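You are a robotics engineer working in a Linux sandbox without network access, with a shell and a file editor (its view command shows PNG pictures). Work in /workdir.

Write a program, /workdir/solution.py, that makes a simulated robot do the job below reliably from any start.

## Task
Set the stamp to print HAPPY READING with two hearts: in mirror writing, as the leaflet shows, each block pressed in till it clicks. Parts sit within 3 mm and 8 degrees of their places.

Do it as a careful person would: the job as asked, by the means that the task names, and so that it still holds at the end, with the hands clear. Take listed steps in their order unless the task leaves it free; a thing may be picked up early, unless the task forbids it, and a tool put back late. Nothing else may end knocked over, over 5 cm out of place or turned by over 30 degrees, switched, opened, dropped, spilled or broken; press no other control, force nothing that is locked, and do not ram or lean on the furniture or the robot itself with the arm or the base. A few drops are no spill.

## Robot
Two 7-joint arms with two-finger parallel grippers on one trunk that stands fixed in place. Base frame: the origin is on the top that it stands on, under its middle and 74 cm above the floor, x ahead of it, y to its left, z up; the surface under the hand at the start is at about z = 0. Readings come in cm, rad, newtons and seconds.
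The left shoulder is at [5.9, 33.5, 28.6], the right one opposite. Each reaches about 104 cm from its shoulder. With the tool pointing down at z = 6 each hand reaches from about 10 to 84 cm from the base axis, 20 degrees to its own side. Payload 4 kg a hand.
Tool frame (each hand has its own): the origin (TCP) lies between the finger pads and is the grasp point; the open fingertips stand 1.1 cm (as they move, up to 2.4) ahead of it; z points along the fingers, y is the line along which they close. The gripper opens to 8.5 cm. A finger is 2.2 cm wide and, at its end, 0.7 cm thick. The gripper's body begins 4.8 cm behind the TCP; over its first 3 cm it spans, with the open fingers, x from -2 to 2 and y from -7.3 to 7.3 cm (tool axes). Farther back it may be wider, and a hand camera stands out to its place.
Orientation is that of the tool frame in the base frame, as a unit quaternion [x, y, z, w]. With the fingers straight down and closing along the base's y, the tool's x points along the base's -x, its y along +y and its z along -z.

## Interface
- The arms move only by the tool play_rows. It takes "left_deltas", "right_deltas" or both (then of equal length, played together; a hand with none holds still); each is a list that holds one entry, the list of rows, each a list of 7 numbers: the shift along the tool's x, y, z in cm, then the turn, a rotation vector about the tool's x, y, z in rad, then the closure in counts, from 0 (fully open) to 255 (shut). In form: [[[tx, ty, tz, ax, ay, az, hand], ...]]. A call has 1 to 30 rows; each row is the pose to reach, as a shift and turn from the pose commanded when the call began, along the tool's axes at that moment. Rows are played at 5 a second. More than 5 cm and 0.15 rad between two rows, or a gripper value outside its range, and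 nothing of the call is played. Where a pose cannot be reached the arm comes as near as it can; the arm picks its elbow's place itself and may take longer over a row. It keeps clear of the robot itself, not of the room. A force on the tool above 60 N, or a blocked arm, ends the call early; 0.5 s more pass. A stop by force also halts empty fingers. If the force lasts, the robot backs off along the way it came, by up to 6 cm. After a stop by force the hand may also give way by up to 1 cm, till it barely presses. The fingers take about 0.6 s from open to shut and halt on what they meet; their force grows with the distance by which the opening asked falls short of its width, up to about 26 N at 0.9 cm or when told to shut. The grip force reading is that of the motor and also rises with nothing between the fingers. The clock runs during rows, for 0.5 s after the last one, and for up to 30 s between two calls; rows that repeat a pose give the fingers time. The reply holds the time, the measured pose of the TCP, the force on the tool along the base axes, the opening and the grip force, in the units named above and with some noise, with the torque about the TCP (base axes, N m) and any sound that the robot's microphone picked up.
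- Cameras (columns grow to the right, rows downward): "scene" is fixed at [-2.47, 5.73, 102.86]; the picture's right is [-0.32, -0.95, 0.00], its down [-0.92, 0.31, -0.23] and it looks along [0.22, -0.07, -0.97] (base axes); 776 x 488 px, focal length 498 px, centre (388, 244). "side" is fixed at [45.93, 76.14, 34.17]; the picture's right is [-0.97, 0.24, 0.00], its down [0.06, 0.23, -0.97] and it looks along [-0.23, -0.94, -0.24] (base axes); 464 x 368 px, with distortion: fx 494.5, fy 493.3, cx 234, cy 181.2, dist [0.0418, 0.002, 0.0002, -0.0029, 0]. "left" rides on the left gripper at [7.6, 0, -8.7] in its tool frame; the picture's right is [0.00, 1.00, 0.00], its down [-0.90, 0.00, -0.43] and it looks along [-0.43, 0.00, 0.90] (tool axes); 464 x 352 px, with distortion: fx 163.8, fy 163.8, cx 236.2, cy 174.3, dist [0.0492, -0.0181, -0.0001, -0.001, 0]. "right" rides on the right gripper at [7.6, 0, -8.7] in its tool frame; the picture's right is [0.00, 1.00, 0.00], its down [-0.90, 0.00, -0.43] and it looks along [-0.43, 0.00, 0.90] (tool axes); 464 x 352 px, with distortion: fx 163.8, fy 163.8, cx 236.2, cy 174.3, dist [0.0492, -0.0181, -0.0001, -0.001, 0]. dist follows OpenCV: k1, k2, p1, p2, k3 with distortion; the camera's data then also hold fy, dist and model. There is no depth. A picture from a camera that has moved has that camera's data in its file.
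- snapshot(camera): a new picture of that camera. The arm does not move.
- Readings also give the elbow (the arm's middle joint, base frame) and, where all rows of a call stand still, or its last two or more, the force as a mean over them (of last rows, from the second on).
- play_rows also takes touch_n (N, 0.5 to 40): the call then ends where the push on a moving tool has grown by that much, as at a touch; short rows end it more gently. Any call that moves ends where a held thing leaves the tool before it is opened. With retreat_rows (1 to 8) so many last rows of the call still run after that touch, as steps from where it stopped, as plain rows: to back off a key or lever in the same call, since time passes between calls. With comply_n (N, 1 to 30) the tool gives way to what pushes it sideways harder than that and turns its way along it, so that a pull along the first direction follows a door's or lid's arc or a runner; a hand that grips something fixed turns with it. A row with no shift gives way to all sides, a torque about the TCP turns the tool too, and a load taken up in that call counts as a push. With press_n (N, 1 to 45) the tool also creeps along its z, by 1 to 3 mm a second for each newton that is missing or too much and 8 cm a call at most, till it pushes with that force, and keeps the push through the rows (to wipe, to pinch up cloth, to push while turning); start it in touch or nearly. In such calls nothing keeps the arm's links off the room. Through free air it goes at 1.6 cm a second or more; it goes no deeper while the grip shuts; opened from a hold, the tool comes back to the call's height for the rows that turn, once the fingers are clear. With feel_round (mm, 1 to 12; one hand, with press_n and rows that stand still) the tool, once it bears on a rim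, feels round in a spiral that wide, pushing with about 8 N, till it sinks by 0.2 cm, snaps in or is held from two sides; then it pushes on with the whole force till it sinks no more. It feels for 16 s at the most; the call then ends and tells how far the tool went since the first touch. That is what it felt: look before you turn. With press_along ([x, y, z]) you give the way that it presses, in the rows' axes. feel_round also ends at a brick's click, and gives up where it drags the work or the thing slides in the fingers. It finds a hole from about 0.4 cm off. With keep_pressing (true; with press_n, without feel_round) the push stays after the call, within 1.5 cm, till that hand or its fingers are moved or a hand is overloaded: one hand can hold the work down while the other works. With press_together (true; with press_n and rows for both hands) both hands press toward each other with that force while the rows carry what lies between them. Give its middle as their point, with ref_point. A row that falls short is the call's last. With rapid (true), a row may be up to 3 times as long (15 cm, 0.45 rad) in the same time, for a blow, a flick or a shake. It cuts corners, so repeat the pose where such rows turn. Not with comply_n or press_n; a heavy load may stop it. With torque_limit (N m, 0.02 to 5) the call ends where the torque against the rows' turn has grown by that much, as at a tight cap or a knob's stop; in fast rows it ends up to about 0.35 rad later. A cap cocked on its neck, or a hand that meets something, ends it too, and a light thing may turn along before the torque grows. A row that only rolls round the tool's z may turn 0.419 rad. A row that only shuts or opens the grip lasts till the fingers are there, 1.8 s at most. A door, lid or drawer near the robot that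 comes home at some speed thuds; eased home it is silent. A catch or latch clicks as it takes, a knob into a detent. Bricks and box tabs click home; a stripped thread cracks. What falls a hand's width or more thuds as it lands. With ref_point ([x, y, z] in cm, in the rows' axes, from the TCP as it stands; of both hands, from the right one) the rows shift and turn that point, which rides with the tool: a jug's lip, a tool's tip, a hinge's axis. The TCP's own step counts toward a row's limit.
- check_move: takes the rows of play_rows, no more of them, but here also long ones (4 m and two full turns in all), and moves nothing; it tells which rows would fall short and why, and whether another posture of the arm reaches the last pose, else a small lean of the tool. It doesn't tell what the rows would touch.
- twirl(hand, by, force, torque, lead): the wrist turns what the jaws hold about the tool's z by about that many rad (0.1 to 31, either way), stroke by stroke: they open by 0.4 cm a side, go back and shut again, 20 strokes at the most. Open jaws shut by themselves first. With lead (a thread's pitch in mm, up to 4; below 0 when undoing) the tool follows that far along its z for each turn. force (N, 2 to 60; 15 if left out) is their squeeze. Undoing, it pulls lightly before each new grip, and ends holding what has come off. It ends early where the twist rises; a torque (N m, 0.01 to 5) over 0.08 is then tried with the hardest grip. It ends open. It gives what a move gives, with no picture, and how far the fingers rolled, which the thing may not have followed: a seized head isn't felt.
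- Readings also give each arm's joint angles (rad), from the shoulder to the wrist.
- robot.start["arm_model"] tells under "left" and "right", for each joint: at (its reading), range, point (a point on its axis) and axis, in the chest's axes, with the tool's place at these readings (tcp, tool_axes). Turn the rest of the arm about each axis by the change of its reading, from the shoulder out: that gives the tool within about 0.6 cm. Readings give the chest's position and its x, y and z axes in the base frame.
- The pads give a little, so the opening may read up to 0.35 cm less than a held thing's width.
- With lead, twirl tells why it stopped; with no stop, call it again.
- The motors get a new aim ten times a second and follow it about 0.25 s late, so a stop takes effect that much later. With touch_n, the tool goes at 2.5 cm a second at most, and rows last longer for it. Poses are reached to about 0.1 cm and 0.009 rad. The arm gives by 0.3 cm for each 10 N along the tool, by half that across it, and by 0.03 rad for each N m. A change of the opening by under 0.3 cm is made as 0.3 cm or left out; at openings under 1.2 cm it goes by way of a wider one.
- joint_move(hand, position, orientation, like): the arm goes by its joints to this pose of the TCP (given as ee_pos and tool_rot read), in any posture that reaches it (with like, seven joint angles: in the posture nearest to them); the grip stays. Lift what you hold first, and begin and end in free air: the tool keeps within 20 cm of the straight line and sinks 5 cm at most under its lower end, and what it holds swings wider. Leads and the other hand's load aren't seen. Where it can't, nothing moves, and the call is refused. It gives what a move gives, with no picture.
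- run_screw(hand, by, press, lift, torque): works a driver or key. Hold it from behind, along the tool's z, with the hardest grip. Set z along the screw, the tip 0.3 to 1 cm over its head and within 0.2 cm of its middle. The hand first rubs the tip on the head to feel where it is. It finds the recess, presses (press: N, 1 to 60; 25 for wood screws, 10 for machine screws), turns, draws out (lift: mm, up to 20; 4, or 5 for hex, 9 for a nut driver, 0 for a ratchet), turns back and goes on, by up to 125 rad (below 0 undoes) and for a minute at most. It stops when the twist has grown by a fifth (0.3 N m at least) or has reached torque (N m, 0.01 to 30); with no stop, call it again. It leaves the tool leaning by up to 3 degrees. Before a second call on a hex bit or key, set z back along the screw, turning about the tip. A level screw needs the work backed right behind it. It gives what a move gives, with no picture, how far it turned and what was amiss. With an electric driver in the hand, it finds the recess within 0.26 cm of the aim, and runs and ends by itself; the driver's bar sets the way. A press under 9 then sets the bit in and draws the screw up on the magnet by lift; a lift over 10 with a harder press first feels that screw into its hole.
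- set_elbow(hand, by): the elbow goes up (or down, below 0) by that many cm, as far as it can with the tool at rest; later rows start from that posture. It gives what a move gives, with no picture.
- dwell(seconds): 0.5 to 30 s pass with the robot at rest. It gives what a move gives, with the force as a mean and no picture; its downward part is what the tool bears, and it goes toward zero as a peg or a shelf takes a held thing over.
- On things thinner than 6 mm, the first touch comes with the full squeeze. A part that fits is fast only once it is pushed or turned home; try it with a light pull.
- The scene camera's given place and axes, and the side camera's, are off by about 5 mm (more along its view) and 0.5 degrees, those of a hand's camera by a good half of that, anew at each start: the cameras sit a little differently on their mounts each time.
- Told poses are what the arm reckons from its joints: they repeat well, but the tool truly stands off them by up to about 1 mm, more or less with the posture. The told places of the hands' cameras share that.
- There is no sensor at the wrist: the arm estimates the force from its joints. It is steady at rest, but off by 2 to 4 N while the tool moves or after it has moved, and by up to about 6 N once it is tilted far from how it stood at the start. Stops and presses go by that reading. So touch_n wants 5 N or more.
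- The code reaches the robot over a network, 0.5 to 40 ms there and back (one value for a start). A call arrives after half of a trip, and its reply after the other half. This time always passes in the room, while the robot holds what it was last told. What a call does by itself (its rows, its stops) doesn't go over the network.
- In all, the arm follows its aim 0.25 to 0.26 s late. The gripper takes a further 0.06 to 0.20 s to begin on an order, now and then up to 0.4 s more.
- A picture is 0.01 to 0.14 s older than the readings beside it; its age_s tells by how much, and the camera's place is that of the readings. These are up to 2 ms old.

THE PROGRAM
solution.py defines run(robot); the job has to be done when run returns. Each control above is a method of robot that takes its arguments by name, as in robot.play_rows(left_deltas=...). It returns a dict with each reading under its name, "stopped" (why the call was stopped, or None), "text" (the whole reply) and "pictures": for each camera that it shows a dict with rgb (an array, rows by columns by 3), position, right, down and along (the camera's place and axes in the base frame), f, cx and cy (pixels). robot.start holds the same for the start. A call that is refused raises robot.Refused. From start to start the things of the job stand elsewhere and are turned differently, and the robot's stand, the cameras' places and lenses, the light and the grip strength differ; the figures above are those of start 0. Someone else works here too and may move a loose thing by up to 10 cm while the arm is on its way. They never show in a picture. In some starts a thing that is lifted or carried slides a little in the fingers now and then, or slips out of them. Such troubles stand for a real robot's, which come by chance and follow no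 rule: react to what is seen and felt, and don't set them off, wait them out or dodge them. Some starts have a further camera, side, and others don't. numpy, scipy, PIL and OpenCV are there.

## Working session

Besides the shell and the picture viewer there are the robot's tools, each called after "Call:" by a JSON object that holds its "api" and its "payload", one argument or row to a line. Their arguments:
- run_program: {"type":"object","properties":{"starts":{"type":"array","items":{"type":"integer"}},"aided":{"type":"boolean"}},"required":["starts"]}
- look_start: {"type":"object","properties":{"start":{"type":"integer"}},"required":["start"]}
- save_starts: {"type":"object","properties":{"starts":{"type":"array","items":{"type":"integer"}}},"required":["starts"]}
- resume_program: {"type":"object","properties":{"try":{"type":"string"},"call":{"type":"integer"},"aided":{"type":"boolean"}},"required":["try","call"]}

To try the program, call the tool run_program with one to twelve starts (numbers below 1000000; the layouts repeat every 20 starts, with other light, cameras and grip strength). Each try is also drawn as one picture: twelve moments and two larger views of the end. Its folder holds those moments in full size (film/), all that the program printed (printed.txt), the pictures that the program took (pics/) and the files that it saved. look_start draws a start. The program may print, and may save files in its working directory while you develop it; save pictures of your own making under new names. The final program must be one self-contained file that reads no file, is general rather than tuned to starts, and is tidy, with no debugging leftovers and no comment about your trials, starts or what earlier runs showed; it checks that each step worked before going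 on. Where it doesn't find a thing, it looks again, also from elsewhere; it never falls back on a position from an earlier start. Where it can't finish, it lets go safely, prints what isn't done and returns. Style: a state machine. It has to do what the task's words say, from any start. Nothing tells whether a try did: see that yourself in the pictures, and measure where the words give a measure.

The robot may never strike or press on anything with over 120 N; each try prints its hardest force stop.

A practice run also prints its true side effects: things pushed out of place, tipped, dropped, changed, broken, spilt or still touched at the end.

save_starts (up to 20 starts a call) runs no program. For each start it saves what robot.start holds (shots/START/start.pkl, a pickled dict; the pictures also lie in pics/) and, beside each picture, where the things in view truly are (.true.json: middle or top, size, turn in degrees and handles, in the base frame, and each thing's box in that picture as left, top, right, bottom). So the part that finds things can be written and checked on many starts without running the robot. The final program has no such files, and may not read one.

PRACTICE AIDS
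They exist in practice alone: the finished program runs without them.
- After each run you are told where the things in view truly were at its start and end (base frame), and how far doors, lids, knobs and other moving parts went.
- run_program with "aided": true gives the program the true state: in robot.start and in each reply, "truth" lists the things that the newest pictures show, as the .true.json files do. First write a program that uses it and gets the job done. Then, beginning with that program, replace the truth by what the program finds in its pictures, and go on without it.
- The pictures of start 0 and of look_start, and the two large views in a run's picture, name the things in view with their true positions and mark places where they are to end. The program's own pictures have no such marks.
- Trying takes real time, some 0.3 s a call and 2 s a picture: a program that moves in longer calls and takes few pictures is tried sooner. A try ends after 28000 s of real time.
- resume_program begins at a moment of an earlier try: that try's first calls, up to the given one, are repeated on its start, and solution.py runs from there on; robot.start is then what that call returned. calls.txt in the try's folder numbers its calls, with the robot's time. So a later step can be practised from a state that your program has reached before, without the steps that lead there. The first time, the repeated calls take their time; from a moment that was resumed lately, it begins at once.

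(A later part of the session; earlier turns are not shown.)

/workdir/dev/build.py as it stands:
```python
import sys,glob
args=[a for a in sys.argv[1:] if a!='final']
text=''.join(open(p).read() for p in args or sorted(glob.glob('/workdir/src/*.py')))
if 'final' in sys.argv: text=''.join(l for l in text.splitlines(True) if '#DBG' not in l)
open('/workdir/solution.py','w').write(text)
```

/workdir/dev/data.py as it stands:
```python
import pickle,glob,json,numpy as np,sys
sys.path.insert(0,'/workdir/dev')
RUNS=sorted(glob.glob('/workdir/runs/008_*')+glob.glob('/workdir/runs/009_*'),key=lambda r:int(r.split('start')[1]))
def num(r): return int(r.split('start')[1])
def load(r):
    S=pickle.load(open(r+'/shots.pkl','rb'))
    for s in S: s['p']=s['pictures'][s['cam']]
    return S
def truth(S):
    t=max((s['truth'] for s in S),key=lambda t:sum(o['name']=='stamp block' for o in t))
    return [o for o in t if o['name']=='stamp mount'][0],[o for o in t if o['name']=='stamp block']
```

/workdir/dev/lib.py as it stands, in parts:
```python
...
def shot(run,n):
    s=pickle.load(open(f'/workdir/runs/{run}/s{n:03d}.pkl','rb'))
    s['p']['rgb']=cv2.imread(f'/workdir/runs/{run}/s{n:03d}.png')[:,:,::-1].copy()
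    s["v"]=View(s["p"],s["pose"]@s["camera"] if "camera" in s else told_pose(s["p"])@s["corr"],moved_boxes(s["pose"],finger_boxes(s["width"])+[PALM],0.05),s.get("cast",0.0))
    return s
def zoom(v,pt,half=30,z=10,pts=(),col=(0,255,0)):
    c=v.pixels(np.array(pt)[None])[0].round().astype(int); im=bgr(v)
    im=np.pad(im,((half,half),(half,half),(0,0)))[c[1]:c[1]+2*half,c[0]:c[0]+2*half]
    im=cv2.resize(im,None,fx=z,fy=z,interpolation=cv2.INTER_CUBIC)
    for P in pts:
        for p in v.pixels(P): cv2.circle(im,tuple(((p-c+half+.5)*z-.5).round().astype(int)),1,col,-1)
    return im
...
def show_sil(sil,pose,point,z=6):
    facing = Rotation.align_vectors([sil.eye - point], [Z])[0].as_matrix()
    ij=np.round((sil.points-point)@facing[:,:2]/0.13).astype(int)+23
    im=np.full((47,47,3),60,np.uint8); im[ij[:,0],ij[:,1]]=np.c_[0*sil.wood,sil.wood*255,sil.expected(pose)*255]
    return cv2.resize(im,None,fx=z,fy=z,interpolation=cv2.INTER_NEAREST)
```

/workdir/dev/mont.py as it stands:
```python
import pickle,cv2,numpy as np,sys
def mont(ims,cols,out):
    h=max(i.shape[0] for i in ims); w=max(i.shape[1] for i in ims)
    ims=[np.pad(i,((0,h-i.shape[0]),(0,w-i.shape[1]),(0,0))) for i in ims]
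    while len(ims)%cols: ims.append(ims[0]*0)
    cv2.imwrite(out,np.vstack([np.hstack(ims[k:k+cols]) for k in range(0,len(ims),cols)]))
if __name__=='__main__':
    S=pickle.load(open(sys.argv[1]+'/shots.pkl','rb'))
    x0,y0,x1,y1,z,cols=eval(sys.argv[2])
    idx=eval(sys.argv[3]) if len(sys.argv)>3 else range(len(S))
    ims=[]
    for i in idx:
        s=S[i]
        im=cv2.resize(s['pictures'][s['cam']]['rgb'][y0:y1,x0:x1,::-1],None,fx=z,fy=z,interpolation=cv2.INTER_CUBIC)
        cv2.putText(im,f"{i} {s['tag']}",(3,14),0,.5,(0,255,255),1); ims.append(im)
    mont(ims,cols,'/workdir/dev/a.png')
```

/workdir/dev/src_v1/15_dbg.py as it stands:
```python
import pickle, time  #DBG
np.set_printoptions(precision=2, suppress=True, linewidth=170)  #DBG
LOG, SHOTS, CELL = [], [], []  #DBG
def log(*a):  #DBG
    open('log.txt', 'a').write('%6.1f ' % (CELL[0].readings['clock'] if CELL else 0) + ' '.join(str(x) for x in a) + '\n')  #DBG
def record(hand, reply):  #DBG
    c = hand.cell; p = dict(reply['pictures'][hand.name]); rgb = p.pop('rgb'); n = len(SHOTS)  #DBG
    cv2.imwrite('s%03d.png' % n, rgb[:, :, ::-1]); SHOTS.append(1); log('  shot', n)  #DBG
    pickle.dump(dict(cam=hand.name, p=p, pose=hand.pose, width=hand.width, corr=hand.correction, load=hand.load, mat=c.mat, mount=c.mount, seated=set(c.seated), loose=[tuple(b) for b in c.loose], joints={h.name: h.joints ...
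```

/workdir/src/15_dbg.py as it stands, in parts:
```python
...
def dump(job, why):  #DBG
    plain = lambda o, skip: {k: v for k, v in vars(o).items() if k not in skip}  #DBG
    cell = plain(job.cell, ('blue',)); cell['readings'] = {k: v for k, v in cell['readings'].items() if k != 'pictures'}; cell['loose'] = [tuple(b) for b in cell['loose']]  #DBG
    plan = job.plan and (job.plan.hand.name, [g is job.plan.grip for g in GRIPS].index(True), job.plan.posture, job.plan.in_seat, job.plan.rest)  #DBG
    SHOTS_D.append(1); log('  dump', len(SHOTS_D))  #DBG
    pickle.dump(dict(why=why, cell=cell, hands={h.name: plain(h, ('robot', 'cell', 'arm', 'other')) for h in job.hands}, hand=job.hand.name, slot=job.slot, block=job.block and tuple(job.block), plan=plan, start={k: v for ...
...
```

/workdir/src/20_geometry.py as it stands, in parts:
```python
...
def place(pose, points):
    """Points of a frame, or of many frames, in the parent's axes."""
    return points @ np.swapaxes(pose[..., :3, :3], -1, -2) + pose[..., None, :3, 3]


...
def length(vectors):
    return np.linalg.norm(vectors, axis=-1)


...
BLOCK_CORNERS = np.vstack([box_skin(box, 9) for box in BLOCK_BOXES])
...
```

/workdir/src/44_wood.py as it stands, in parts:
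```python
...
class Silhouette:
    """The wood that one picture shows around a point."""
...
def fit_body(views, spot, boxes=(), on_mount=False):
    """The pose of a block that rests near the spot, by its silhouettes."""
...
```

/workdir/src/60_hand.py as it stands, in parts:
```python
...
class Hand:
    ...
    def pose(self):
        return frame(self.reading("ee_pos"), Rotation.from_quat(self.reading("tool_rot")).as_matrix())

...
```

Call:
{"api": "run_program", "payload": {
  "starts": [1,2,3,4,5,6],
  "aided": true
}}

```text
start 1: the program crashed; ended at 118 s after 62 calls; force stops 0; side effects: stamp sort1 is still touched; picture: runs/014_start1/film.png
truly, at the start (base frame, cm): stamp mount middle [29.5, -15.5, 2.1], turned -90.0 degrees; stamp block middle [39.1, -28.6, 2.1], turned -78.0 degrees; stamp block middle [39.2, -17.0, 2.1], turned -140.0 degrees; stamp block middle [24.1, 4.6, 2.1], turned -118.0 degrees; stamp block middle [40.2, -12.3, 2.1], turned -55.0 degrees; stamp block middle [21.2, -22.8, 2.1], turned 29.0 degrees; stamp block middle [41.5, -1.5, 2.1], turned -116.0 degrees; stamp block middle [8.9, -2.5, 1.3], turned 20.0 degrees; stamp block middle [14.6, 7.6, 1.1], turned 4.0 degrees; stamp block middle [9.2, -16.4, 1.3], turned -28.0 degrees; stamp block middle [20.7, -15.2, 2.1], turned -157.0 degrees; stamp block middle [33.9, 6.6, 2.1], turned -149.0 degrees; stamp block middle [43.9, -30.5, 2.1], turned -85.0 degrees; stamp block middle [25.7, -28.1, 2.1], turned 32.0 degrees; stamp block middle [13.4, -47.5, 1.3], turned 138.0 degrees; greeting stamp leaflet middle [62.9, -14.8, 13.3], turned -90.0 degrees
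truly, at the end (base frame, cm): stamp mount middle [29.5, -15.5, 2.1], turned -90.0 degrees; stamp block middle [32.0, -22.2, 3.9], turned -90.0 degrees; stamp block middle [32.0, -20.0, 6.9], turned -90.0 degrees; stamp block middle [24.1, 4.6, 2.1], turned -118.0 degrees; stamp block middle [40.2, -12.3, 2.1], turned -55.0 degrees; stamp block middle [21.2, -22.8, 2.1], turned 29.0 degrees; stamp block middle [41.5, -1.5, 2.1], turned -116.0 degrees; stamp block middle [8.9, -2.5, 1.3], turned 20.0 degrees; stamp block middle [14.6, 7.6, 1.1], turned 4.0 degrees; stamp block middle [9.2, -16.4, 1.3], turned -28.0 degrees; stamp block middle [20.7, -15.2, 2.1], turned -157.0 degrees; stamp block middle [33.9, 6.6, 2.1], turned -149.0 degrees; stamp block middle [43.9, -30.5, 2.1], turned -85.0 degrees; stamp block middle [25.7, -28.1, 2.1], turned 32.0 degrees; stamp block middle [13.4, -47.5, 1.3], turned 138.0 degrees; project board middle [34.0, -15.5, 0.4], turned -90.0 degrees
A block is not where it was seen.
align: the block has slid in the fingers
Traceback (most recent call last):
  File "solution.py", line 1426, in run
    state = state()
  File "solution.py", line 1764, in align
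    self.check_load(view)
    ~~~~~~~~~~~~~~~^^^^^^
  File "solution.py", line 1750, in check_load
    raise self.give_back("the block has slid in the fingers")
<run_path>.Mishap: the block has slid in the fingers

During handling of the above exception, another exception occurred:

Traceback (most recent call last):
  File "solution.py", line 1875, in run
    Job(robot).run()
    ~~~~~~~~~~~~~~^^
  File "solution.py", line 1429, in run
    log('MISHAP', mishap); dump(self, f'{state.__name__}: {mishap}')  #DBG
                           ~~~~^^^^^^^^^^^^^^^^^^^^^^^^^^^^^^^^^^^^^
  File "solution.py", line 47, in dump
    pickle.dump(dict(why=why, cell=cell, hands={h.name: plain(h, ('robot', 'cell', 'arm', 'other')) for h in job.hands}, hand=job.hand.name, slot=job.slot, block=job.block and tuple(job.block), plan=plan, start={k: v for k, v in job.robot.start.items() if k != 'pictures'}), open('d%02d.pkl' % len(SHOTS_D), 'wb'))  #DBG
    ~~~~~~~~~~~^^^^^^^^^^^^^^^^^^^^^^^^^^^^^^^^^^^^^^^^^^^^^^^^^^^^^^^^^^^^^^^^^^^^^^^^^^^^^^^^^^^^^^^^^^^^^^^^^^^^^^^^^^^^^^^^^^^^^^^^^^^^^^^^^^^^^^^^^^^^^^^^^^^^^^^^^^^^^^^^^^^^^^^^^^^^^^^^^^^^^^^^^^^^^^^^^^^^^^^^^^^^^^^^^^^^^^^^^^^^^^^^^^^^^^^^^^^^^^^^^^^^^^^^^^^^^^^^^^^^^^^^^^^^^^^^^^^^^^^^^^^^^^^^^^^^^^^^^^^
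_pickle.PicklingError: Can't pickle <class '<run_path>.Box'>: import of module '<run_path>' failed

start 2: the program crashed; ended at 323 s after 232 calls; force stops 0; side effects: stamp sort7 is still touched; picture: runs/014_start2/film.png
truly, at the start (base frame, cm): stamp mount middle [34.4, -9.5, 2.1], turned -169.0 degrees; stamp block middle [36.7, -21.7, 2.1], turned -93.0 degrees; stamp block middle [40.8, 7.5, 2.1], turned -49.0 degrees; stamp block middle [12.7, 20.6, 1.3], turned -83.0 degrees; stamp block middle [33.6, 15.0, 2.1], turned -99.0 degrees; stamp block middle [22.8, -28.9, 2.1], turned -160.0 degrees; stamp block middle [40.1, 15.8, 2.1], turned 33.0 degrees; stamp block middle [24.9, 29.0, 2.1], turned 63.0 degrees; stamp block middle [9.8, 7.5, 1.3], turned 75.0 degrees; stamp block middle [10.3, -8.8, 1.3], turned -143.0 degrees; stamp block middle [20.1, 24.1, 2.1], turned -176.0 degrees; stamp block middle [27.7, 8.7, 2.1], turned -19.0 degrees; stamp block middle [35.5, -26.2, 2.1], turned 46.0 degrees; stamp block middle [8.1, -24.2, 1.3], turned 0.0 degrees; stamp block middle [12.9, -9.8, 1.3], turned 161.0 degrees; greeting stamp leaflet middle [61.0, -5.5, 13.3], turned -90.0 degrees
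truly, at the end (base frame, cm): stamp mount middle [34.5, -9.5, 2.1], turned -169.0 degrees; stamp block middle [28.4, -13.3, 3.9], turned -169.0 degrees; stamp block middle [30.6, -12.9, 3.9], turned 11.0 degrees; stamp block middle [12.7, 20.6, 1.3], turned -83.0 degrees; stamp block middle [37.2, -11.5, 3.9], turned -169.0 degrees; stamp block middle [35.0, -12.0, 3.9], turned -169.0 degrees; stamp block middle [39.4, -11.1, 3.9], turned -168.0 degrees; stamp block middle [41.6, -10.6, 3.9], turned -169.0 degrees; stamp block middle [27.4, -8.3, 7.3], turned -169.0 degrees; stamp block middle [10.3, -8.8, 1.3], turned -143.0 degrees; stamp block middle [32.8, -12.4, 3.9], turned -169.0 degrees; stamp block middle [27.7, 8.7, 2.1], turned -19.0 degrees; stamp block middle [35.5, -26.2, 2.1], turned 46.0 degrees; stamp block middle [8.1, -24.2, 1.3], turned 0.0 degrees; stamp block middle [12.9, -9.8, 1.3], turned 161.0 degrees; project board middle [34.0, -5.5, 0.4], turned -90.0 degrees
align: the block has slid in the fingers
Traceback (most recent call last):
  File "solution.py", line 1426, in run
    state = state()
  File "solution.py", line 1764, in align
    self.check_load(view)
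    ~~~~~~~~~~~~~~~^^^^^^
  File "solution.py", line 1750, in check_load
    raise self.give_back("the block has slid in the fingers")
<run_path>.Mishap: the block has slid in the fingers

During handling of the above exception, another exception occurred:

Traceback (most recent call last):
  File "solution.py", line 1875, in run
    Job(robot).run()
    ~~~~~~~~~~~~~~^^
  File "solution.py", line 1429, in run
    log('MISHAP', mishap); dump(self, f'{state.__name__}: {mishap}')  #DBG
                           ~~~~^^^^^^^^^^^^^^^^^^^^^^^^^^^^^^^^^^^^^
  File "solution.py", line 47, in dump
    pickle.dump(dict(why=why, cell=cell, hands={h.name: plain(h, ('robot', 'cell', 'arm', 'other')) for h in job.hands}, hand=job.hand.name, slot=job.slot, block=job.block and tuple(job.block), plan=plan, start={k: v for k, v in job.robot.start.items() if k != 'pictures'}), open('d%02d.pkl' % len(SHOTS_D), 'wb'))  #DBG
    ~~~~~~~~~~~^^^^^^^^^^^^^^^^^^^^^^^^^^^^^^^^^^^^^^^^^^^^^^^^^^^^^^^^^^^^^^^^^^^^^^^^^^^^^^^^^^^^^^^^^^^^^^^^^^^^^^^^^^^^^^^^^^^^^^^^^^^^^^^^^^^^^^^^^^^^^^^^^^^^^^^^^^^^^^^^^^^^^^^^^^^^^^^^^^^^^^^^^^^^^^^^^^^^^^^^^^^^^^^^^^^^^^^^^^^^^^^^^^^^^^^^^^^^^^^^^^^^^^^^^^^^^^^^^^^^^^^^^^^^^^^^^^^^^^^^^^^^^^^^^^^^^^^^^^^
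_pickle.PicklingError: Can't pickle <class '<run_path>.Box'>: import of module '<run_path>' failed

start 3: the program ran to its end; ended at 702 s after 480 calls; force stops 0; side effects: none; picture: runs/014_start3/film.png
truly, at the start (base frame, cm): stamp mount middle [29.5, 4.5, 2.1], turned -90.0 degrees; stamp block middle [42.1, -16.2, 2.1], turned -51.0 degrees; stamp block middle [43.8, 9.0, 2.1], turned -147.0 degrees; stamp block middle [20.2, 17.3, 2.1], turned -154.0 degrees; stamp block middle [39.4, 26.0, 2.1], turned 132.0 degrees; stamp block middle [24.0, -25.1, 2.1], turned 0.0 degrees; stamp block middle [35.6, -9.6, 2.1], turned -118.0 degrees; stamp block middle [15.9, 11.8, 1.1], turned -174.0 degrees; stamp block middle [28.5, 33.4, 2.1], turned 74.0 degrees; stamp block middle [25.5, -16.8, 2.1], turned 115.0 degrees; stamp block middle [17.8, 40.0, 2.1], turned 60.0 degrees; stamp block middle [43.5, 21.6, 2.1], turned -102.0 degrees; stamp block middle [38.5, 3.5, 2.1], turned -83.0 degrees; stamp block middle [13.5, -20.7, 1.3], turned 174.0 degrees; stamp block middle [14.6, -1.4, 1.3], turned 33.0 degrees; greeting stamp leaflet middle [62.8, 0.6, 13.3], turned -90.0 degrees
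truly, at the end (base frame, cm): stamp mount middle [29.9, 4.4, 2.1], turned -89.0 degrees; stamp block middle [32.5, -2.3, 3.9], turned -89.0 degrees; stamp block middle [32.4, -0.1, 3.9], turned -89.0 degrees; stamp block middle [32.4, 2.2, 3.9], turned -89.0 degrees; stamp block middle [32.4, 4.4, 3.9], turned -89.0 degrees; stamp block middle [32.3, 6.7, 3.9], turned -89.0 degrees; stamp block middle [32.3, 8.9, 3.9], turned -89.0 degrees; stamp block middle [32.2, 11.2, 3.9], turned -89.0 degrees; stamp block middle [27.5, -2.4, 3.9], turned -89.0 degrees; stamp block middle [27.4, -0.1, 3.9], turned -89.0 degrees; stamp block middle [27.4, 2.1, 3.9], turned -89.0 degrees; stamp block middle [27.4, 4.4, 3.9], turned -89.0 degrees; stamp block middle [27.3, 6.6, 3.9], turned -89.0 degrees; stamp block middle [27.3, 8.9, 3.9], turned 91.0 degrees; stamp block middle [27.2, 11.1, 3.9], turned -88.0 degrees
The stamp is set.

start 4: the program crashed; ended at 277 s after 192 calls; force stops 0; side effects: stamp sort5 is still touched; picture: runs/014_start4/film.png
truly, at the start (base frame, cm): stamp mount middle [34.3, -19.3, 2.1], turned 158.0 degrees; stamp block middle [25.2, -3.9, 2.1], turned 94.0 degrees; stamp block middle [23.5, -35.2, 2.1], turned -90.0 degrees; stamp block middle [22.9, 15.5, 2.1], turned 146.0 degrees; stamp block middle [38.5, -3.8, 2.1], turned 171.0 degrees; stamp block middle [14.8, -38.4, 2.1], turned -96.0 degrees; stamp block middle [30.4, -3.0, 2.1], turned 124.0 degrees; stamp block middle [9.4, 16.0, 1.2], turned -78.0 degrees; stamp block middle [19.2, -15.3, 2.1], turned -34.0 degrees; stamp block middle [19.1, -6.3, 2.1], turned -135.0 degrees; stamp block middle [6.2, 7.9, 1.3], turned 134.0 degrees; stamp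 block middle [35.2, -30.6, 2.1], turned 51.0 degrees; stamp block middle [28.2, -32.5, 2.1], turned 95.0 degrees; stamp block middle [5.2, -23.7, 1.3], turned -56.0 degrees; stamp block middle [18.9, -26.2, 2.1], turned -2.0 degrees; greeting stamp leaflet middle [57.4, -11.7, 13.3], turned -90.0 degrees
truly, at the end (base frame, cm): stamp mount middle [34.3, -19.3, 2.1], turned 158.0 degrees; stamp block middle [41.5, -19.5, 3.9], turned -22.0 degrees; stamp block middle [39.5, -18.7, 3.9], turned -21.0 degrees; stamp block middle [37.4, -17.8, 3.9], turned -22.0 degrees; stamp block middle [35.3, -17.0, 3.9], turned -22.0 degrees; stamp block middle [33.2, -16.2, 3.9], turned -22.0 degrees; stamp block middle [31.1, -15.5, 7.3], turned -22.0 degrees; stamp block middle [9.4, 16.0, 1.2], turned -78.0 degrees; stamp block middle [19.2, -15.3, 2.1], turned -34.0 degrees; stamp block middle [19.1, -6.3, 2.1], turned -135.0 degrees; stamp block middle [6.2, 7.9, 1.3], turned 134.0 degrees; stamp block middle [35.2, -30.6, 2.1], turned 51.0 degrees; stamp block middle [28.2, -32.5, 2.1], turned 95.0 degrees; stamp block middle [5.2, -23.7, 1.3], turned -56.0 degrees; stamp block middle [18.9, -26.2, 2.1], turned -2.0 degrees; project board middle [29.0, -15.5, 0.4], turned -90.0 degrees
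align: the block has slid in the fingers
Traceback (most recent call last):
  File "solution.py", line 1426, in run
    state = state()
  File "solution.py", line 1764, in align
    self.check_load(view)
    ~~~~~~~~~~~~~~~^^^^^^
  File "solution.py", line 1750, in check_load
    raise self.give_back("the block has slid in the fingers")
<run_path>.Mishap: the block has slid in the fingers

During handling of the above exception, another exception occurred:

Traceback (most recent call last):
  File "solution.py", line 1875, in run
    Job(robot).run()
    ~~~~~~~~~~~~~~^^
  File "solution.py", line 1429, in run
    log('MISHAP', mishap); dump(self, f'{state.__name__}: {mishap}')  #DBG
                           ~~~~^^^^^^^^^^^^^^^^^^^^^^^^^^^^^^^^^^^^^
  File "solution.py", line 47, in dump
    pickle.dump(dict(why=why, cell=cell, hands={h.name: plain(h, ('robot', 'cell', 'arm', 'other')) for h in job.hands}, hand=job.hand.name, slot=job.slot, block=job.block and tuple(job.block), plan=plan, start={k: v for k, v in job.robot.start.items() if k != 'pictures'}), open('d%02d.pkl' % len(SHOTS_D), 'wb'))  #DBG
    ~~~~~~~~~~~^^^^^^^^^^^^^^^^^^^^^^^^^^^^^^^^^^^^^^^^^^^^^^^^^^^^^^^^^^^^^^^^^^^^^^^^^^^^^^^^^^^^^^^^^^^^^^^^^^^^^^^^^^^^^^^^^^^^^^^^^^^^^^^^^^^^^^^^^^^^^^^^^^^^^^^^^^^^^^^^^^^^^^^^^^^^^^^^^^^^^^^^^^^^^^^^^^^^^^^^^^^^^^^^^^^^^^^^^^^^^^^^^^^^^^^^^^^^^^^^^^^^^^^^^^^^^^^^^^^^^^^^^^^^^^^^^^^^^^^^^^^^^^^^^^^^^^^^^^^
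_pickle.PicklingError: Can't pickle <class '<run_path>.Box'>: import of module '<run_path>' failed

start 5: the program crashed; ended at 286 s after 186 calls; force stops 0; side effects: none; picture: runs/014_start5/film.png
truly, at the start (base frame, cm): stamp mount middle [24.5, -0.5, 2.1], turned -90.0 degrees; stamp block middle [31.0, -22.8, 2.1], turned 17.0 degrees; stamp block middle [33.5, -4.4, 2.1], turned 154.0 degrees; stamp block middle [21.9, 14.0, 2.1], turned -30.0 degrees; stamp block middle [28.6, -16.6, 2.1], turned 124.0 degrees; stamp block middle [23.8, -34.3, 2.1], turned -58.0 degrees; stamp block middle [34.3, 17.4, 2.1], turned -20.0 degrees; stamp block middle [9.8, 11.0, 1.2], turned -80.0 degrees; stamp block middle [21.8, 34.0, 2.1], turned -169.0 degrees; stamp block middle [19.9, -18.4, 2.1], turned -54.0 degrees; stamp block middle [2.2, 17.7, 1.3], turned 119.0 degrees; stamp block middle [36.9, -10.5, 2.1], turned -55.0 degrees; stamp block middle [36.5, -20.3, 2.1], turned 35.0 degrees; stamp block middle [23.1, -29.8, 2.1], turned -146.0 degrees; stamp block middle [15.4, 4.2, 2.1], turned -103.0 degrees; greeting stamp leaflet middle [56.1, 11.6, 13.3], turned -90.0 degrees
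truly, at the end (base frame, cm): stamp mount middle [25.7, -3.3, 2.1], turned -90.0 degrees; stamp block middle [28.2, -10.0, 3.9], turned -90.0 degrees; stamp block middle [28.2, -7.8, 3.9], turned -90.0 degrees; stamp block middle [28.2, -5.5, 3.9], turned -90.0 degrees; stamp block middle [28.2, -3.3, 3.9], turned -90.0 degrees; stamp block middle [28.2, -1.0, 3.9], turned -91.0 degrees; stamp block middle [28.2, 1.2, 3.9], turned -91.0 degrees; stamp block middle [9.8, 11.0, 1.2], turned -80.0 degrees; stamp block middle [21.8, 34.0, 2.1], turned -169.0 degrees; stamp block middle [19.9, -18.4, 2.1], turned -54.0 degrees; stamp block middle [2.2, 17.7, 1.3], turned 119.0 degrees; stamp block middle [36.9, -10.5, 2.1], turned -55.0 degrees; stamp block middle [36.5, -20.3, 2.1], turned 35.0 degrees; stamp block middle [23.1, -29.8, 2.1], turned -146.0 degrees; stamp block middle [15.4, 4.2, 2.1], turned -103.0 degrees; project board middle [29.0, -0.5, 0.4], turned -90.0 degrees
grasp: the fingers met something on their way
Traceback (most recent call last):
  File "solution.py", line 1426, in run
    state = state()
  File "solution.py", line 1676, in grasp
    raise Mishap("the fingers met something on their way")
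<run_path>.Mishap: the fingers met something on their way

During handling of the above exception, another exception occurred:

Traceback (most recent call last):
  File "solution.py", line 1875, in run
    Job(robot).run()
    ~~~~~~~~~~~~~~^^
  File "solution.py", line 1429, in run
    log('MISHAP', mishap); dump(self, f'{state.__name__}: {mishap}')  #DBG
                           ~~~~^^^^^^^^^^^^^^^^^^^^^^^^^^^^^^^^^^^^^
  File "solution.py", line 47, in dump
    pickle.dump(dict(why=why, cell=cell, hands={h.name: plain(h, ('robot', 'cell', 'arm', 'other')) for h in job.hands}, hand=job.hand.name, slot=job.slot, block=job.block and tuple(job.block), plan=plan, start={k: v for k, v in job.robot.start.items() if k != 'pictures'}), open('d%02d.pkl' % len(SHOTS_D), 'wb'))  #DBG
    ~~~~~~~~~~~^^^^^^^^^^^^^^^^^^^^^^^^^^^^^^^^^^^^^^^^^^^^^^^^^^^^^^^^^^^^^^^^^^^^^^^^^^^^^^^^^^^^^^^^^^^^^^^^^^^^^^^^^^^^^^^^^^^^^^^^^^^^^^^^^^^^^^^^^^^^^^^^^^^^^^^^^^^^^^^^^^^^^^^^^^^^^^^^^^^^^^^^^^^^^^^^^^^^^^^^^^^^^^^^^^^^^^^^^^^^^^^^^^^^^^^^^^^^^^^^^^^^^^^^^^^^^^^^^^^^^^^^^^^^^^^^^^^^^^^^^^^^^^^^^^^^^^^^^^^
_pickle.PicklingError: Can't pickle <class '<run_path>.Box'>: import of module '<run_path>' failed

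start 6: the program crashed; ended at 110 s after 59 calls; force stops 0; side effects: stamp sort1 is still touched; picture: runs/014_start6/film.png
truly, at the start (base frame, cm): stamp mount middle [28.0, -14.7, 2.1], turned -90.0 degrees; stamp block middle [44.3, -10.8, 2.1], turned 115.0 degrees; stamp block middle [38.9, -20.8, 2.1], turned -1.0 degrees; stamp block middle [12.9, -2.8, 1.3], turned 30.0 degrees; stamp block middle [38.6, 4.6, 2.1], turned 102.0 degrees; stamp block middle [15.5, -24.9, 1.2], turned -111.0 degrees; stamp block middle [38.3, 9.6, 2.1], turned 17.0 degrees; stamp block middle [13.3, 5.3, 1.3], turned -6.0 degrees; stamp block middle [19.1, -13.0, 2.1], turned -142.0 degrees; stamp block middle [12.9, -17.6, 1.3], turned 130.0 degrees; stamp block middle [17.7, -5.7, 2.1], turned -26.0 degrees; stamp block middle [39.2, 16.5, 2.1], turned 59.0 degrees; stamp block middle [34.7, -26.6, 2.1], turned 113.0 degrees; stamp block middle [27.5, -39.8, 2.1], turned 110.0 degrees; stamp block middle [16.1, -31.8, 1.3], turned -40.0 degrees; greeting stamp leaflet middle [61.7, -6.0, 13.3], turned -88.0 degrees
truly, at the end (base frame, cm): stamp mount middle [28.0, -14.7, 2.1], turned -90.0 degrees; stamp block middle [30.5, -21.4, 3.9], turned -90.0 degrees; stamp block middle [30.6, -19.3, 7.3], turned 90.0 degrees; stamp block middle [12.9, -2.8, 1.3], turned 30.0 degrees; stamp block middle [38.6, 4.6, 2.1], turned 102.0 degrees; stamp block middle [15.5, -24.9, 1.2], turned -111.0 degrees; stamp block middle [38.3, 9.6, 2.1], turned 17.0 degrees; stamp block middle [13.3, 5.3, 1.3], turned -6.0 degrees; stamp block middle [19.1, -13.0, 2.1], turned -142.0 degrees; stamp block middle [12.9, -17.6, 1.3], turned 130.0 degrees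; stamp block middle [17.7, -5.7, 2.1], turned -26.0 degrees; stamp block middle [39.2, 16.5, 2.1], turned 59.0 degrees; stamp block middle [34.7, -26.6, 2.1], turned 113.0 degrees; stamp block middle [27.5, -39.8, 2.1], turned 110.0 degrees; stamp block middle [16.1, -31.8, 1.3], turned -40.0 degrees; project board middle [34.0, -5.5, 0.4], turned -90.0 degrees
align: the block has slid in the fingers
Traceback (most recent call last):
  File "solution.py", line 1426, in run
    state = state()
  File "solution.py", line 1764, in align
    self.check_load(view)
    ~~~~~~~~~~~~~~~^^^^^^
  File "solution.py", line 1750, in check_load
    raise self.give_back("the block has slid in the fingers")
<run_path>.Mishap: the block has slid in the fingers

During handling of the above exception, another exception occurred:

Traceback (most recent call last):
  File "solution.py", line 1875, in run
    Job(robot).run()
    ~~~~~~~~~~~~~~^^
  File "solution.py", line 1429, in run
    log('MISHAP', mishap); dump(self, f'{state.__name__}: {mishap}')  #DBG
                           ~~~~^^^^^^^^^^^^^^^^^^^^^^^^^^^^^^^^^^^^^
  File "solution.py", line 47, in dump
    pickle.dump(dict(why=why, cell=cell, hands={h.name: plain(h, ('robot', 'cell', 'arm', 'other')) for h in job.hands}, hand=job.hand.name, slot=job.slot, block=job.block and tuple(job.block), plan=plan, start={k: v for k, v in job.robot.start.items() if k != 'pictures'}), open('d%02d.pkl' % len(SHOTS_D), 'wb'))  #DBG
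    ~~~~~~~~~~~^^^^^^^^^^^^^^^^^^^^^^^^^^^^^^^^^^^^^^^^^^^^^^^^^^^^^^^^^^^^^^^^^^^^^^^^^^^^^^^^^^^^^^^^^^^^^^^^^^^^^^^^^^^^^^^^^^^^^^^^^^^^^^^^^^^^^^^^^^^^^^^^^^^^^^^^^^^^^^^^^^^^^^^^^^^^^^^^^^^^^^^^^^^^^^^^^^^^^^^^^^^^^^^^^^^^^^^^^^^^^^^^^^^^^^^^^^^^^^^^^^^^^^^^^^^^^^^^^^^^^^^^^^^^^^^^^^^^^^^^^^^^^^^^^^^^^^^^^^^
_pickle.PicklingError: Can't pickle <class '<run_path>.Box'>: import of module '<run_path>' failed
```

```bash
cd /workdir && sed -i "s/plain(job.cell, ('blue',))/plain(job.cell, ('blue', 'footings'))/" src/15_dbg.py && python3 dev/build.py; for n in 1 2 4 6; do echo == $n; tail -12 runs/014_start$n/log.txt; done; echo == 5; tail -22 runs/014_start5/log.txt
```

```text
== 1
 105.4 approach right 1
 110.4   shot 16
 110.4   near 0.96 [ 0.01 -0.    0.    0.    0.   -0.  ] z 2.05
 110.4 grasp right 1
 114.7   width 2.28 off [ 0.02  0.02 -0.01  0.    0.   -0.  ]
 115.4 carry right 1
 118.3 align right 1
 118.3   shot 17
 118.3   mount [ 0.01  0.05 -0.02 -0.    0.    0.  ] False
 118.3   held 0.87 [ 2.24  0.02 -0.02] mm width 2.28
 118.3 MISHAP the block has slid in the fingers
 118.3   dump 1
== 2
 305.2 approach right 7
 309.9   shot 49
 309.9   near 0.92 [ 0.   -0.01  0.    0.    0.   -0.  ] z 1.25
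 309.9 grasp right 7
 314.6   width 2.27 off [-0.04  0.01  0.07  0.    0.    0.  ]
 315.3 carry right 7
 323.4 align right 7
 323.4   shot 50
 323.4   mount [-0.02  0.06  0.02  0.    0.    0.  ] False
 323.4   held 0.70 [ 0.95  0.07 -0.  ] mm width 2.27
 323.4 MISHAP the block has slid in the fingers
 323.4   dump 1
== 4
 264.4 approach right 5
 266.6   shot 42
 266.6   near 0.97 [-0.02  0.    0.    0.    0.   -0.  ] z 2.05
 266.6 grasp right 5
 271.2   width 2.28 off [-0.03  0.06 -0.08  0.    0.   -0.  ]
 271.9 carry right 5
 277.1 align right 5
 277.1   shot 43
 277.1   mount [-0.09 -0.13 -0.13 -0.    0.   -0.  ] False
 277.1   held 0.78 [-1.44 -0.14  0.  ] mm width 2.28
 277.1 MISHAP the block has slid in the fingers
 277.1   dump 1
== 6
  98.0 approach right 1
 101.5   shot 15
 101.5   near 0.95 [0.01 0.02 0.   0.   0.   0.  ] z 2.05
 101.5 grasp right 1
 106.1   width 2.28 off [-0.04 -0.02  0.04  0.   -0.    0.  ]
 106.8 carry right 1
 110.4 align right 1
 110.4   shot 16
 110.4   mount [ 0.03 -0.03 -0.    0.    0.   -0.  ] False
 110.4   held 0.89 [-1.52  0.51 -0.  ] mm width 2.28
 110.4 MISHAP the block has slid in the fingers
 110.4   dump 1
== 5
 247.5   press z 6.23 push 9.9 0
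 248.4   press z 6.22 push 14.6 0
 249.3   >> heard: snap
 249.3   press z 6.12 push 20.5 1
 250.3   pressed [-0.03  0.05 -0.01  0.   -0.    0.  ] 1
 252.1 confirm left 5
 252.1   shot 40
 252.1   seat 5 0.98 [-0.02  0.01 -0.01]
 252.1 choose left 5
 252.1 inspect left 6
 263.0   shot 41
 268.8   shot 42
 268.8   body 0.91 tilt 90 [ 9.9  11.13  1.15]
 268.8   block None 0.91 [ 9.9  11.13  1.15]
 268.8 decide left 6
 268.8   plan right cost 24.9 stage angle 90 open 4.0
 268.8 approach left 6
 282.5   shot 43
 282.5   near 0.75 [-0.  0.  0.  0. -0. -0.] z 1.15
 282.5 grasp right 6
 285.6 MISHAP the fingers met something on their way
 285.6   dump 1
```

```bash
cd /workdir && cat > /tmp/t.py <<'E'
exec(open('/workdir/dev/lib.py').read())
ims=[]
for run,n in (('014_start1',17),('014_start2',50),('014_start4',43),('014_start6',16)):
    s=shot(run,n); held=s['pose']@s['load']; b=min([o for o in s['truth'] if o['name']=='stamp block'],key=lambda o:length(np.array(o['centre'])-held[:3,3]))
    print(run,b['centre'],b['tilt'],b['yaw'],held[:3,3],(np.array(b['centre'])-held[:3,3])@s['pose'][:3,:3],s['load'][:3,3])
    ims.append(zoom(s['v'],held[:3,3]+Z,30,5,[place(held,BLOCK_CORNERS[BLOCK_CORNERS[:,2]>1]*[1,1,1.1/1.25])]))
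for n in (41,42,43):
    s=shot('014_start5',n); b=[o for o in s['truth'] if o['name']=='stamp block' and o['tilt']>5][0]; print(b); ims.append(zoom(s['v'],b['centre'],30,5))
mont(ims,4,'dev/a.png')
E
python3 /tmp/t.py; grep -h held runs/014_start[1-6]/log.txt | awk '{print $3,$4,$5,$6,$7,$8}' | tr '\n' ';' | cut -c1-3000
```

```text
014_start1 [32.0, -20.0, 6.9] 1 -90.0 [ 32.019 -20.017   7.232] [ 0.02  -0.018  0.332] [-0.271 -0.     2.36 ]
014_start2 [27.4, -8.3, 7.3] 0 -169.0 [27.312 -8.368  7.25 ] [ 0.099 -0.05  -0.051] [ 0.041 -0.     2.63 ]
014_start4 [31.1, -15.5, 7.3] 0 -22.0 [ 31.103 -15.479   7.159] [ 0.005  0.021 -0.141] [ 0.279 -0.     2.431]
014_start6 [30.6, -19.3, 7.3] 0 90.0 [ 30.497 -19.257   7.3  ] [-0.043  0.103 -0.   ] [-0.21  0.    2.31]
{'name': 'stamp block', 'centre': [9.8, 11.0, 1.2], 'size': [2.1, 2.3, 2.5], 'yaw': -80.0, 'tilt': 90, 'foot_top_z': [0.0, 2.3]}
{'name': 'stamp block', 'centre': [9.8, 11.0, 1.2], 'size': [2.1, 2.3, 2.5], 'yaw': -80.0, 'tilt': 90, 'foot_top_z': [0.0, 2.3]}
{'name': 'stamp block', 'centre': [9.8, 11.0, 1.2], 'size': [2.1, 2.3, 2.5], 'yaw': -80.0, 'tilt': 90, 'foot_top_z': [0.0, 2.3]}
0.99 [ 0.1 -0.03 0. ];0.99 [ 0.03 -0.03 -0. ];0.87 [ 2.24 0.02 -0.02] mm;0.97 [-0.58 0.02 0. ] mm;0.97 [-0.38 -0.04 0. ] mm;0.84 [ 0.06 0.16 -0. ];0.86 [ 0.04 0.3 -0. ];0.93 [ 0.07 0.09 -0. ];0.94 [-0.05 0.11 -0. ] mm;0.86 [-0.38 0.31 0. ] mm;0.88 [-0.28 0.15 0. ] mm;stopped in row 5 (left hand):;['clock: 187.9', "left joints allow a;0.87 [-0.3 0.29 0. ] mm;0.89 [-0.2 0.26 -0. ] mm;stopped in row 5 (left hand):;['clock: 216.8', "left joints allow a;0.83 [-0.59 -0.51 0. ] mm;0.81 [-0.41 -0.2 0. ] mm;0.99 [ 0.05 -0.01 0. ];0.99 [0.01 0.03 0. ] mm;0.70 [ 0.95 0.07 -0. ];0.99 [-0.62 -0.03 -0. ] mm;0.99 [-0.38 -0.07 -0. ] mm;stopped in row 5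 (right hand):;['clock: 75.4', "right joints allow a;0.89 [-0.11 -0.29 0. ] mm;0.97 [-0.12 -0.26 -0. ] mm;stopped in row 5 (right hand):;['clock: 106.6', "right joints allow a;0.96 [-0.16 -0.37 -0. ] mm;0.94 [-0.09 -0.41 -0. ] mm;0.97 [-0.07 -0.05 -0. ] mm;0.96 [-0.05 -0.06 0. ] mm;0.97 [0.15 0.07 0. ] mm;0.96 [0.07 0.03 0. ] mm;0.95 [ 0.12 -0.04 0. ];0.97 [-0.05 0.01 0. ] mm;0.99 [0.35 0.08 0. ] mm;0.99 [ 0.19 0.09 -0. ];0.97 [-0.02 0. -0. ] mm;0.97 [-0.07 -0.06 0. ] mm;0.88 [-0.2 -0.4 -0. ] mm;0.92 [-0.29 -0.4 -0. ] mm;0.97 [-0.43 0.16 0. ] mm;0.98 [-0.29 0.14 0. ] mm;0.96 [-0.31 -0.33 0. ] mm;0.95 [-0.19 -0.29 0. ] mm;0.96 [-0.5 -0.32 0. ] mm;0.97 [-0.31 -0.31 0. ] mm;0.92 [ 0.28 -0.23 -0. ];0.90 [ 0.26 -0.34 0. ];0.91 [0.14 0.28 0. ] mm;0.92 [0.06 0.27 0. ] mm;0.97 [-0.53 -0.35 -0. ] mm;0.97 [-0.31 -0.34 -0. ] mm;0.88 [-0.92 0.71 0. ] mm;0.87 [-0.53 0.79 0. ] mm;stopped in row 5 (left hand):;['clock: 130.0', "left joints allow a;0.87 [-0.37 0.7 0. ] mm;0.88 [-0.32 0.71 0.01] mm width;0.84 [-0.43 -0.1 0. ] mm;0.92 [-0.19 -0.11 0. ] mm;0.91 [-0.47 -0.17 0. ] mm;0.94 [-0.43 -0.17 -0. ] mm;0.78 [-1.44 -0.14 0. ] mm;0.98 [-0.22 -0.11 0. ] mm;0.98 [-0.11 -0.08 0. ] mm;0.91 [-0.16 -0.2 -0. ] mm;0.92 [-0.14 -0.16 -0. ] mm;0.93 [-0.18 -0.45 -0. ] mm;0.94 [-0.2 -0.41 -0. ] mm;0.98 [-0.3 -0.16 0. ] mm;0.98 [-0.19 -0.18 -0. ] mm;0.97 [ 0.09 -0.52 0. ];0.97 [ 0.11 -0.48 -0. ];stopped in row 5 (left hand):;['clock: 223.2', "left joints allow a;0.92 [-0.34 -0.73 -0. ] mm;0.97 [-0.49 -0.78 0. ] mm;0.98 [0.85 0.41 0.01] mm width;0.99 [0.47 0.41 0. ] mm;0.89 [-1.52 0.51 -0. ] mm;
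```

View /workdir/dev/a.png

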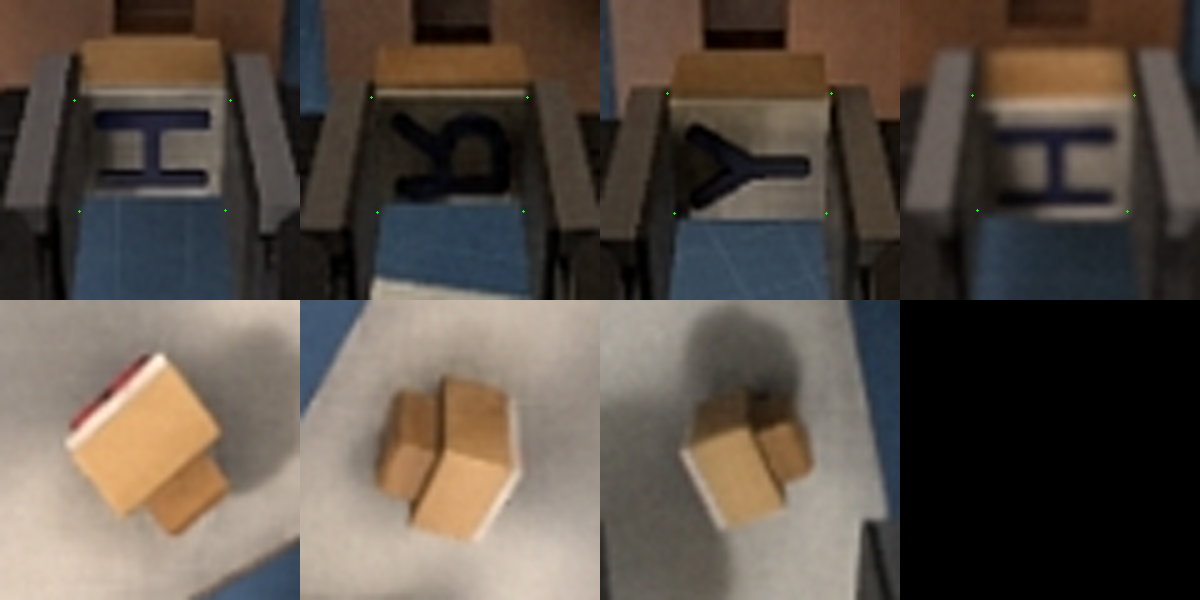

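```bash
cd /workdir && cat > /tmp/t.py <<'E'
exec(open('/workdir/dev/lib.py').read())
ims=[]
for run,ns,spot in (('014_start5',(41,42,43),[9.8,11,0.]),):
    S=[shot(run,n) for n in ns]; V=[s['v'] for s in S]; spot=np.array(spot)
    print([ (r[0],r[2][:3].ravel()) for r in S[-1]['loose'] if length(r[2][:3,3]-spot)<3], [v.eye for v in V])
    for d in ([0,0,0],[0.4,0,0],[0,0.4,0],[-0.4,-0.4,0]):
        f=fit_body(V[:2],spot+d); print(f.match,f.pose[:3].ravel())
    g=[r[2] for r in S[-1]['loose'] if length(r[2][:3,3]-spot)<3][0]
    ims+=[show_sil(Silhouette(v,spot+1.2*Z,(),False),p,spot+1.2*Z) for p in (f.pose,g) for v in V]
mont(ims,3,'dev/a.png')
E
python3 /tmp/t.py
```

```text
[(np.float64(0.9109168485877606), array([-0.976, -0.   ,  0.22 ,  9.899,  0.22 , -0.   ,  0.976, 11.131,  0.   ,  1.   ,  0.   ,  1.15 ]))] [array([ 9.344, 11.374, 16.598]), array([15.192,  1.837, 13.236]), array([11.907, 18.536, 17.192])]
0.9521023116436181 [ 0.154  0.    -0.988  9.848 -0.988  0.    -0.154 11.081  0.     1.     0.     1.15 ]
0.9133049549772666 [-0.982 -0.     0.189  9.903  0.189 -0.     0.982 11.136  0.     1.     0.     1.15 ]
0.9512489491960773 [ 0.152  0.    -0.988  9.849 -0.988  0.    -0.152 11.081  0.     1.     0.     1.15 ]
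0.9518478868766631 [ 0.15   0.    -0.989  9.848 -0.989  0.    -0.15  11.08   0.     1.     0.     1.15 ]
```

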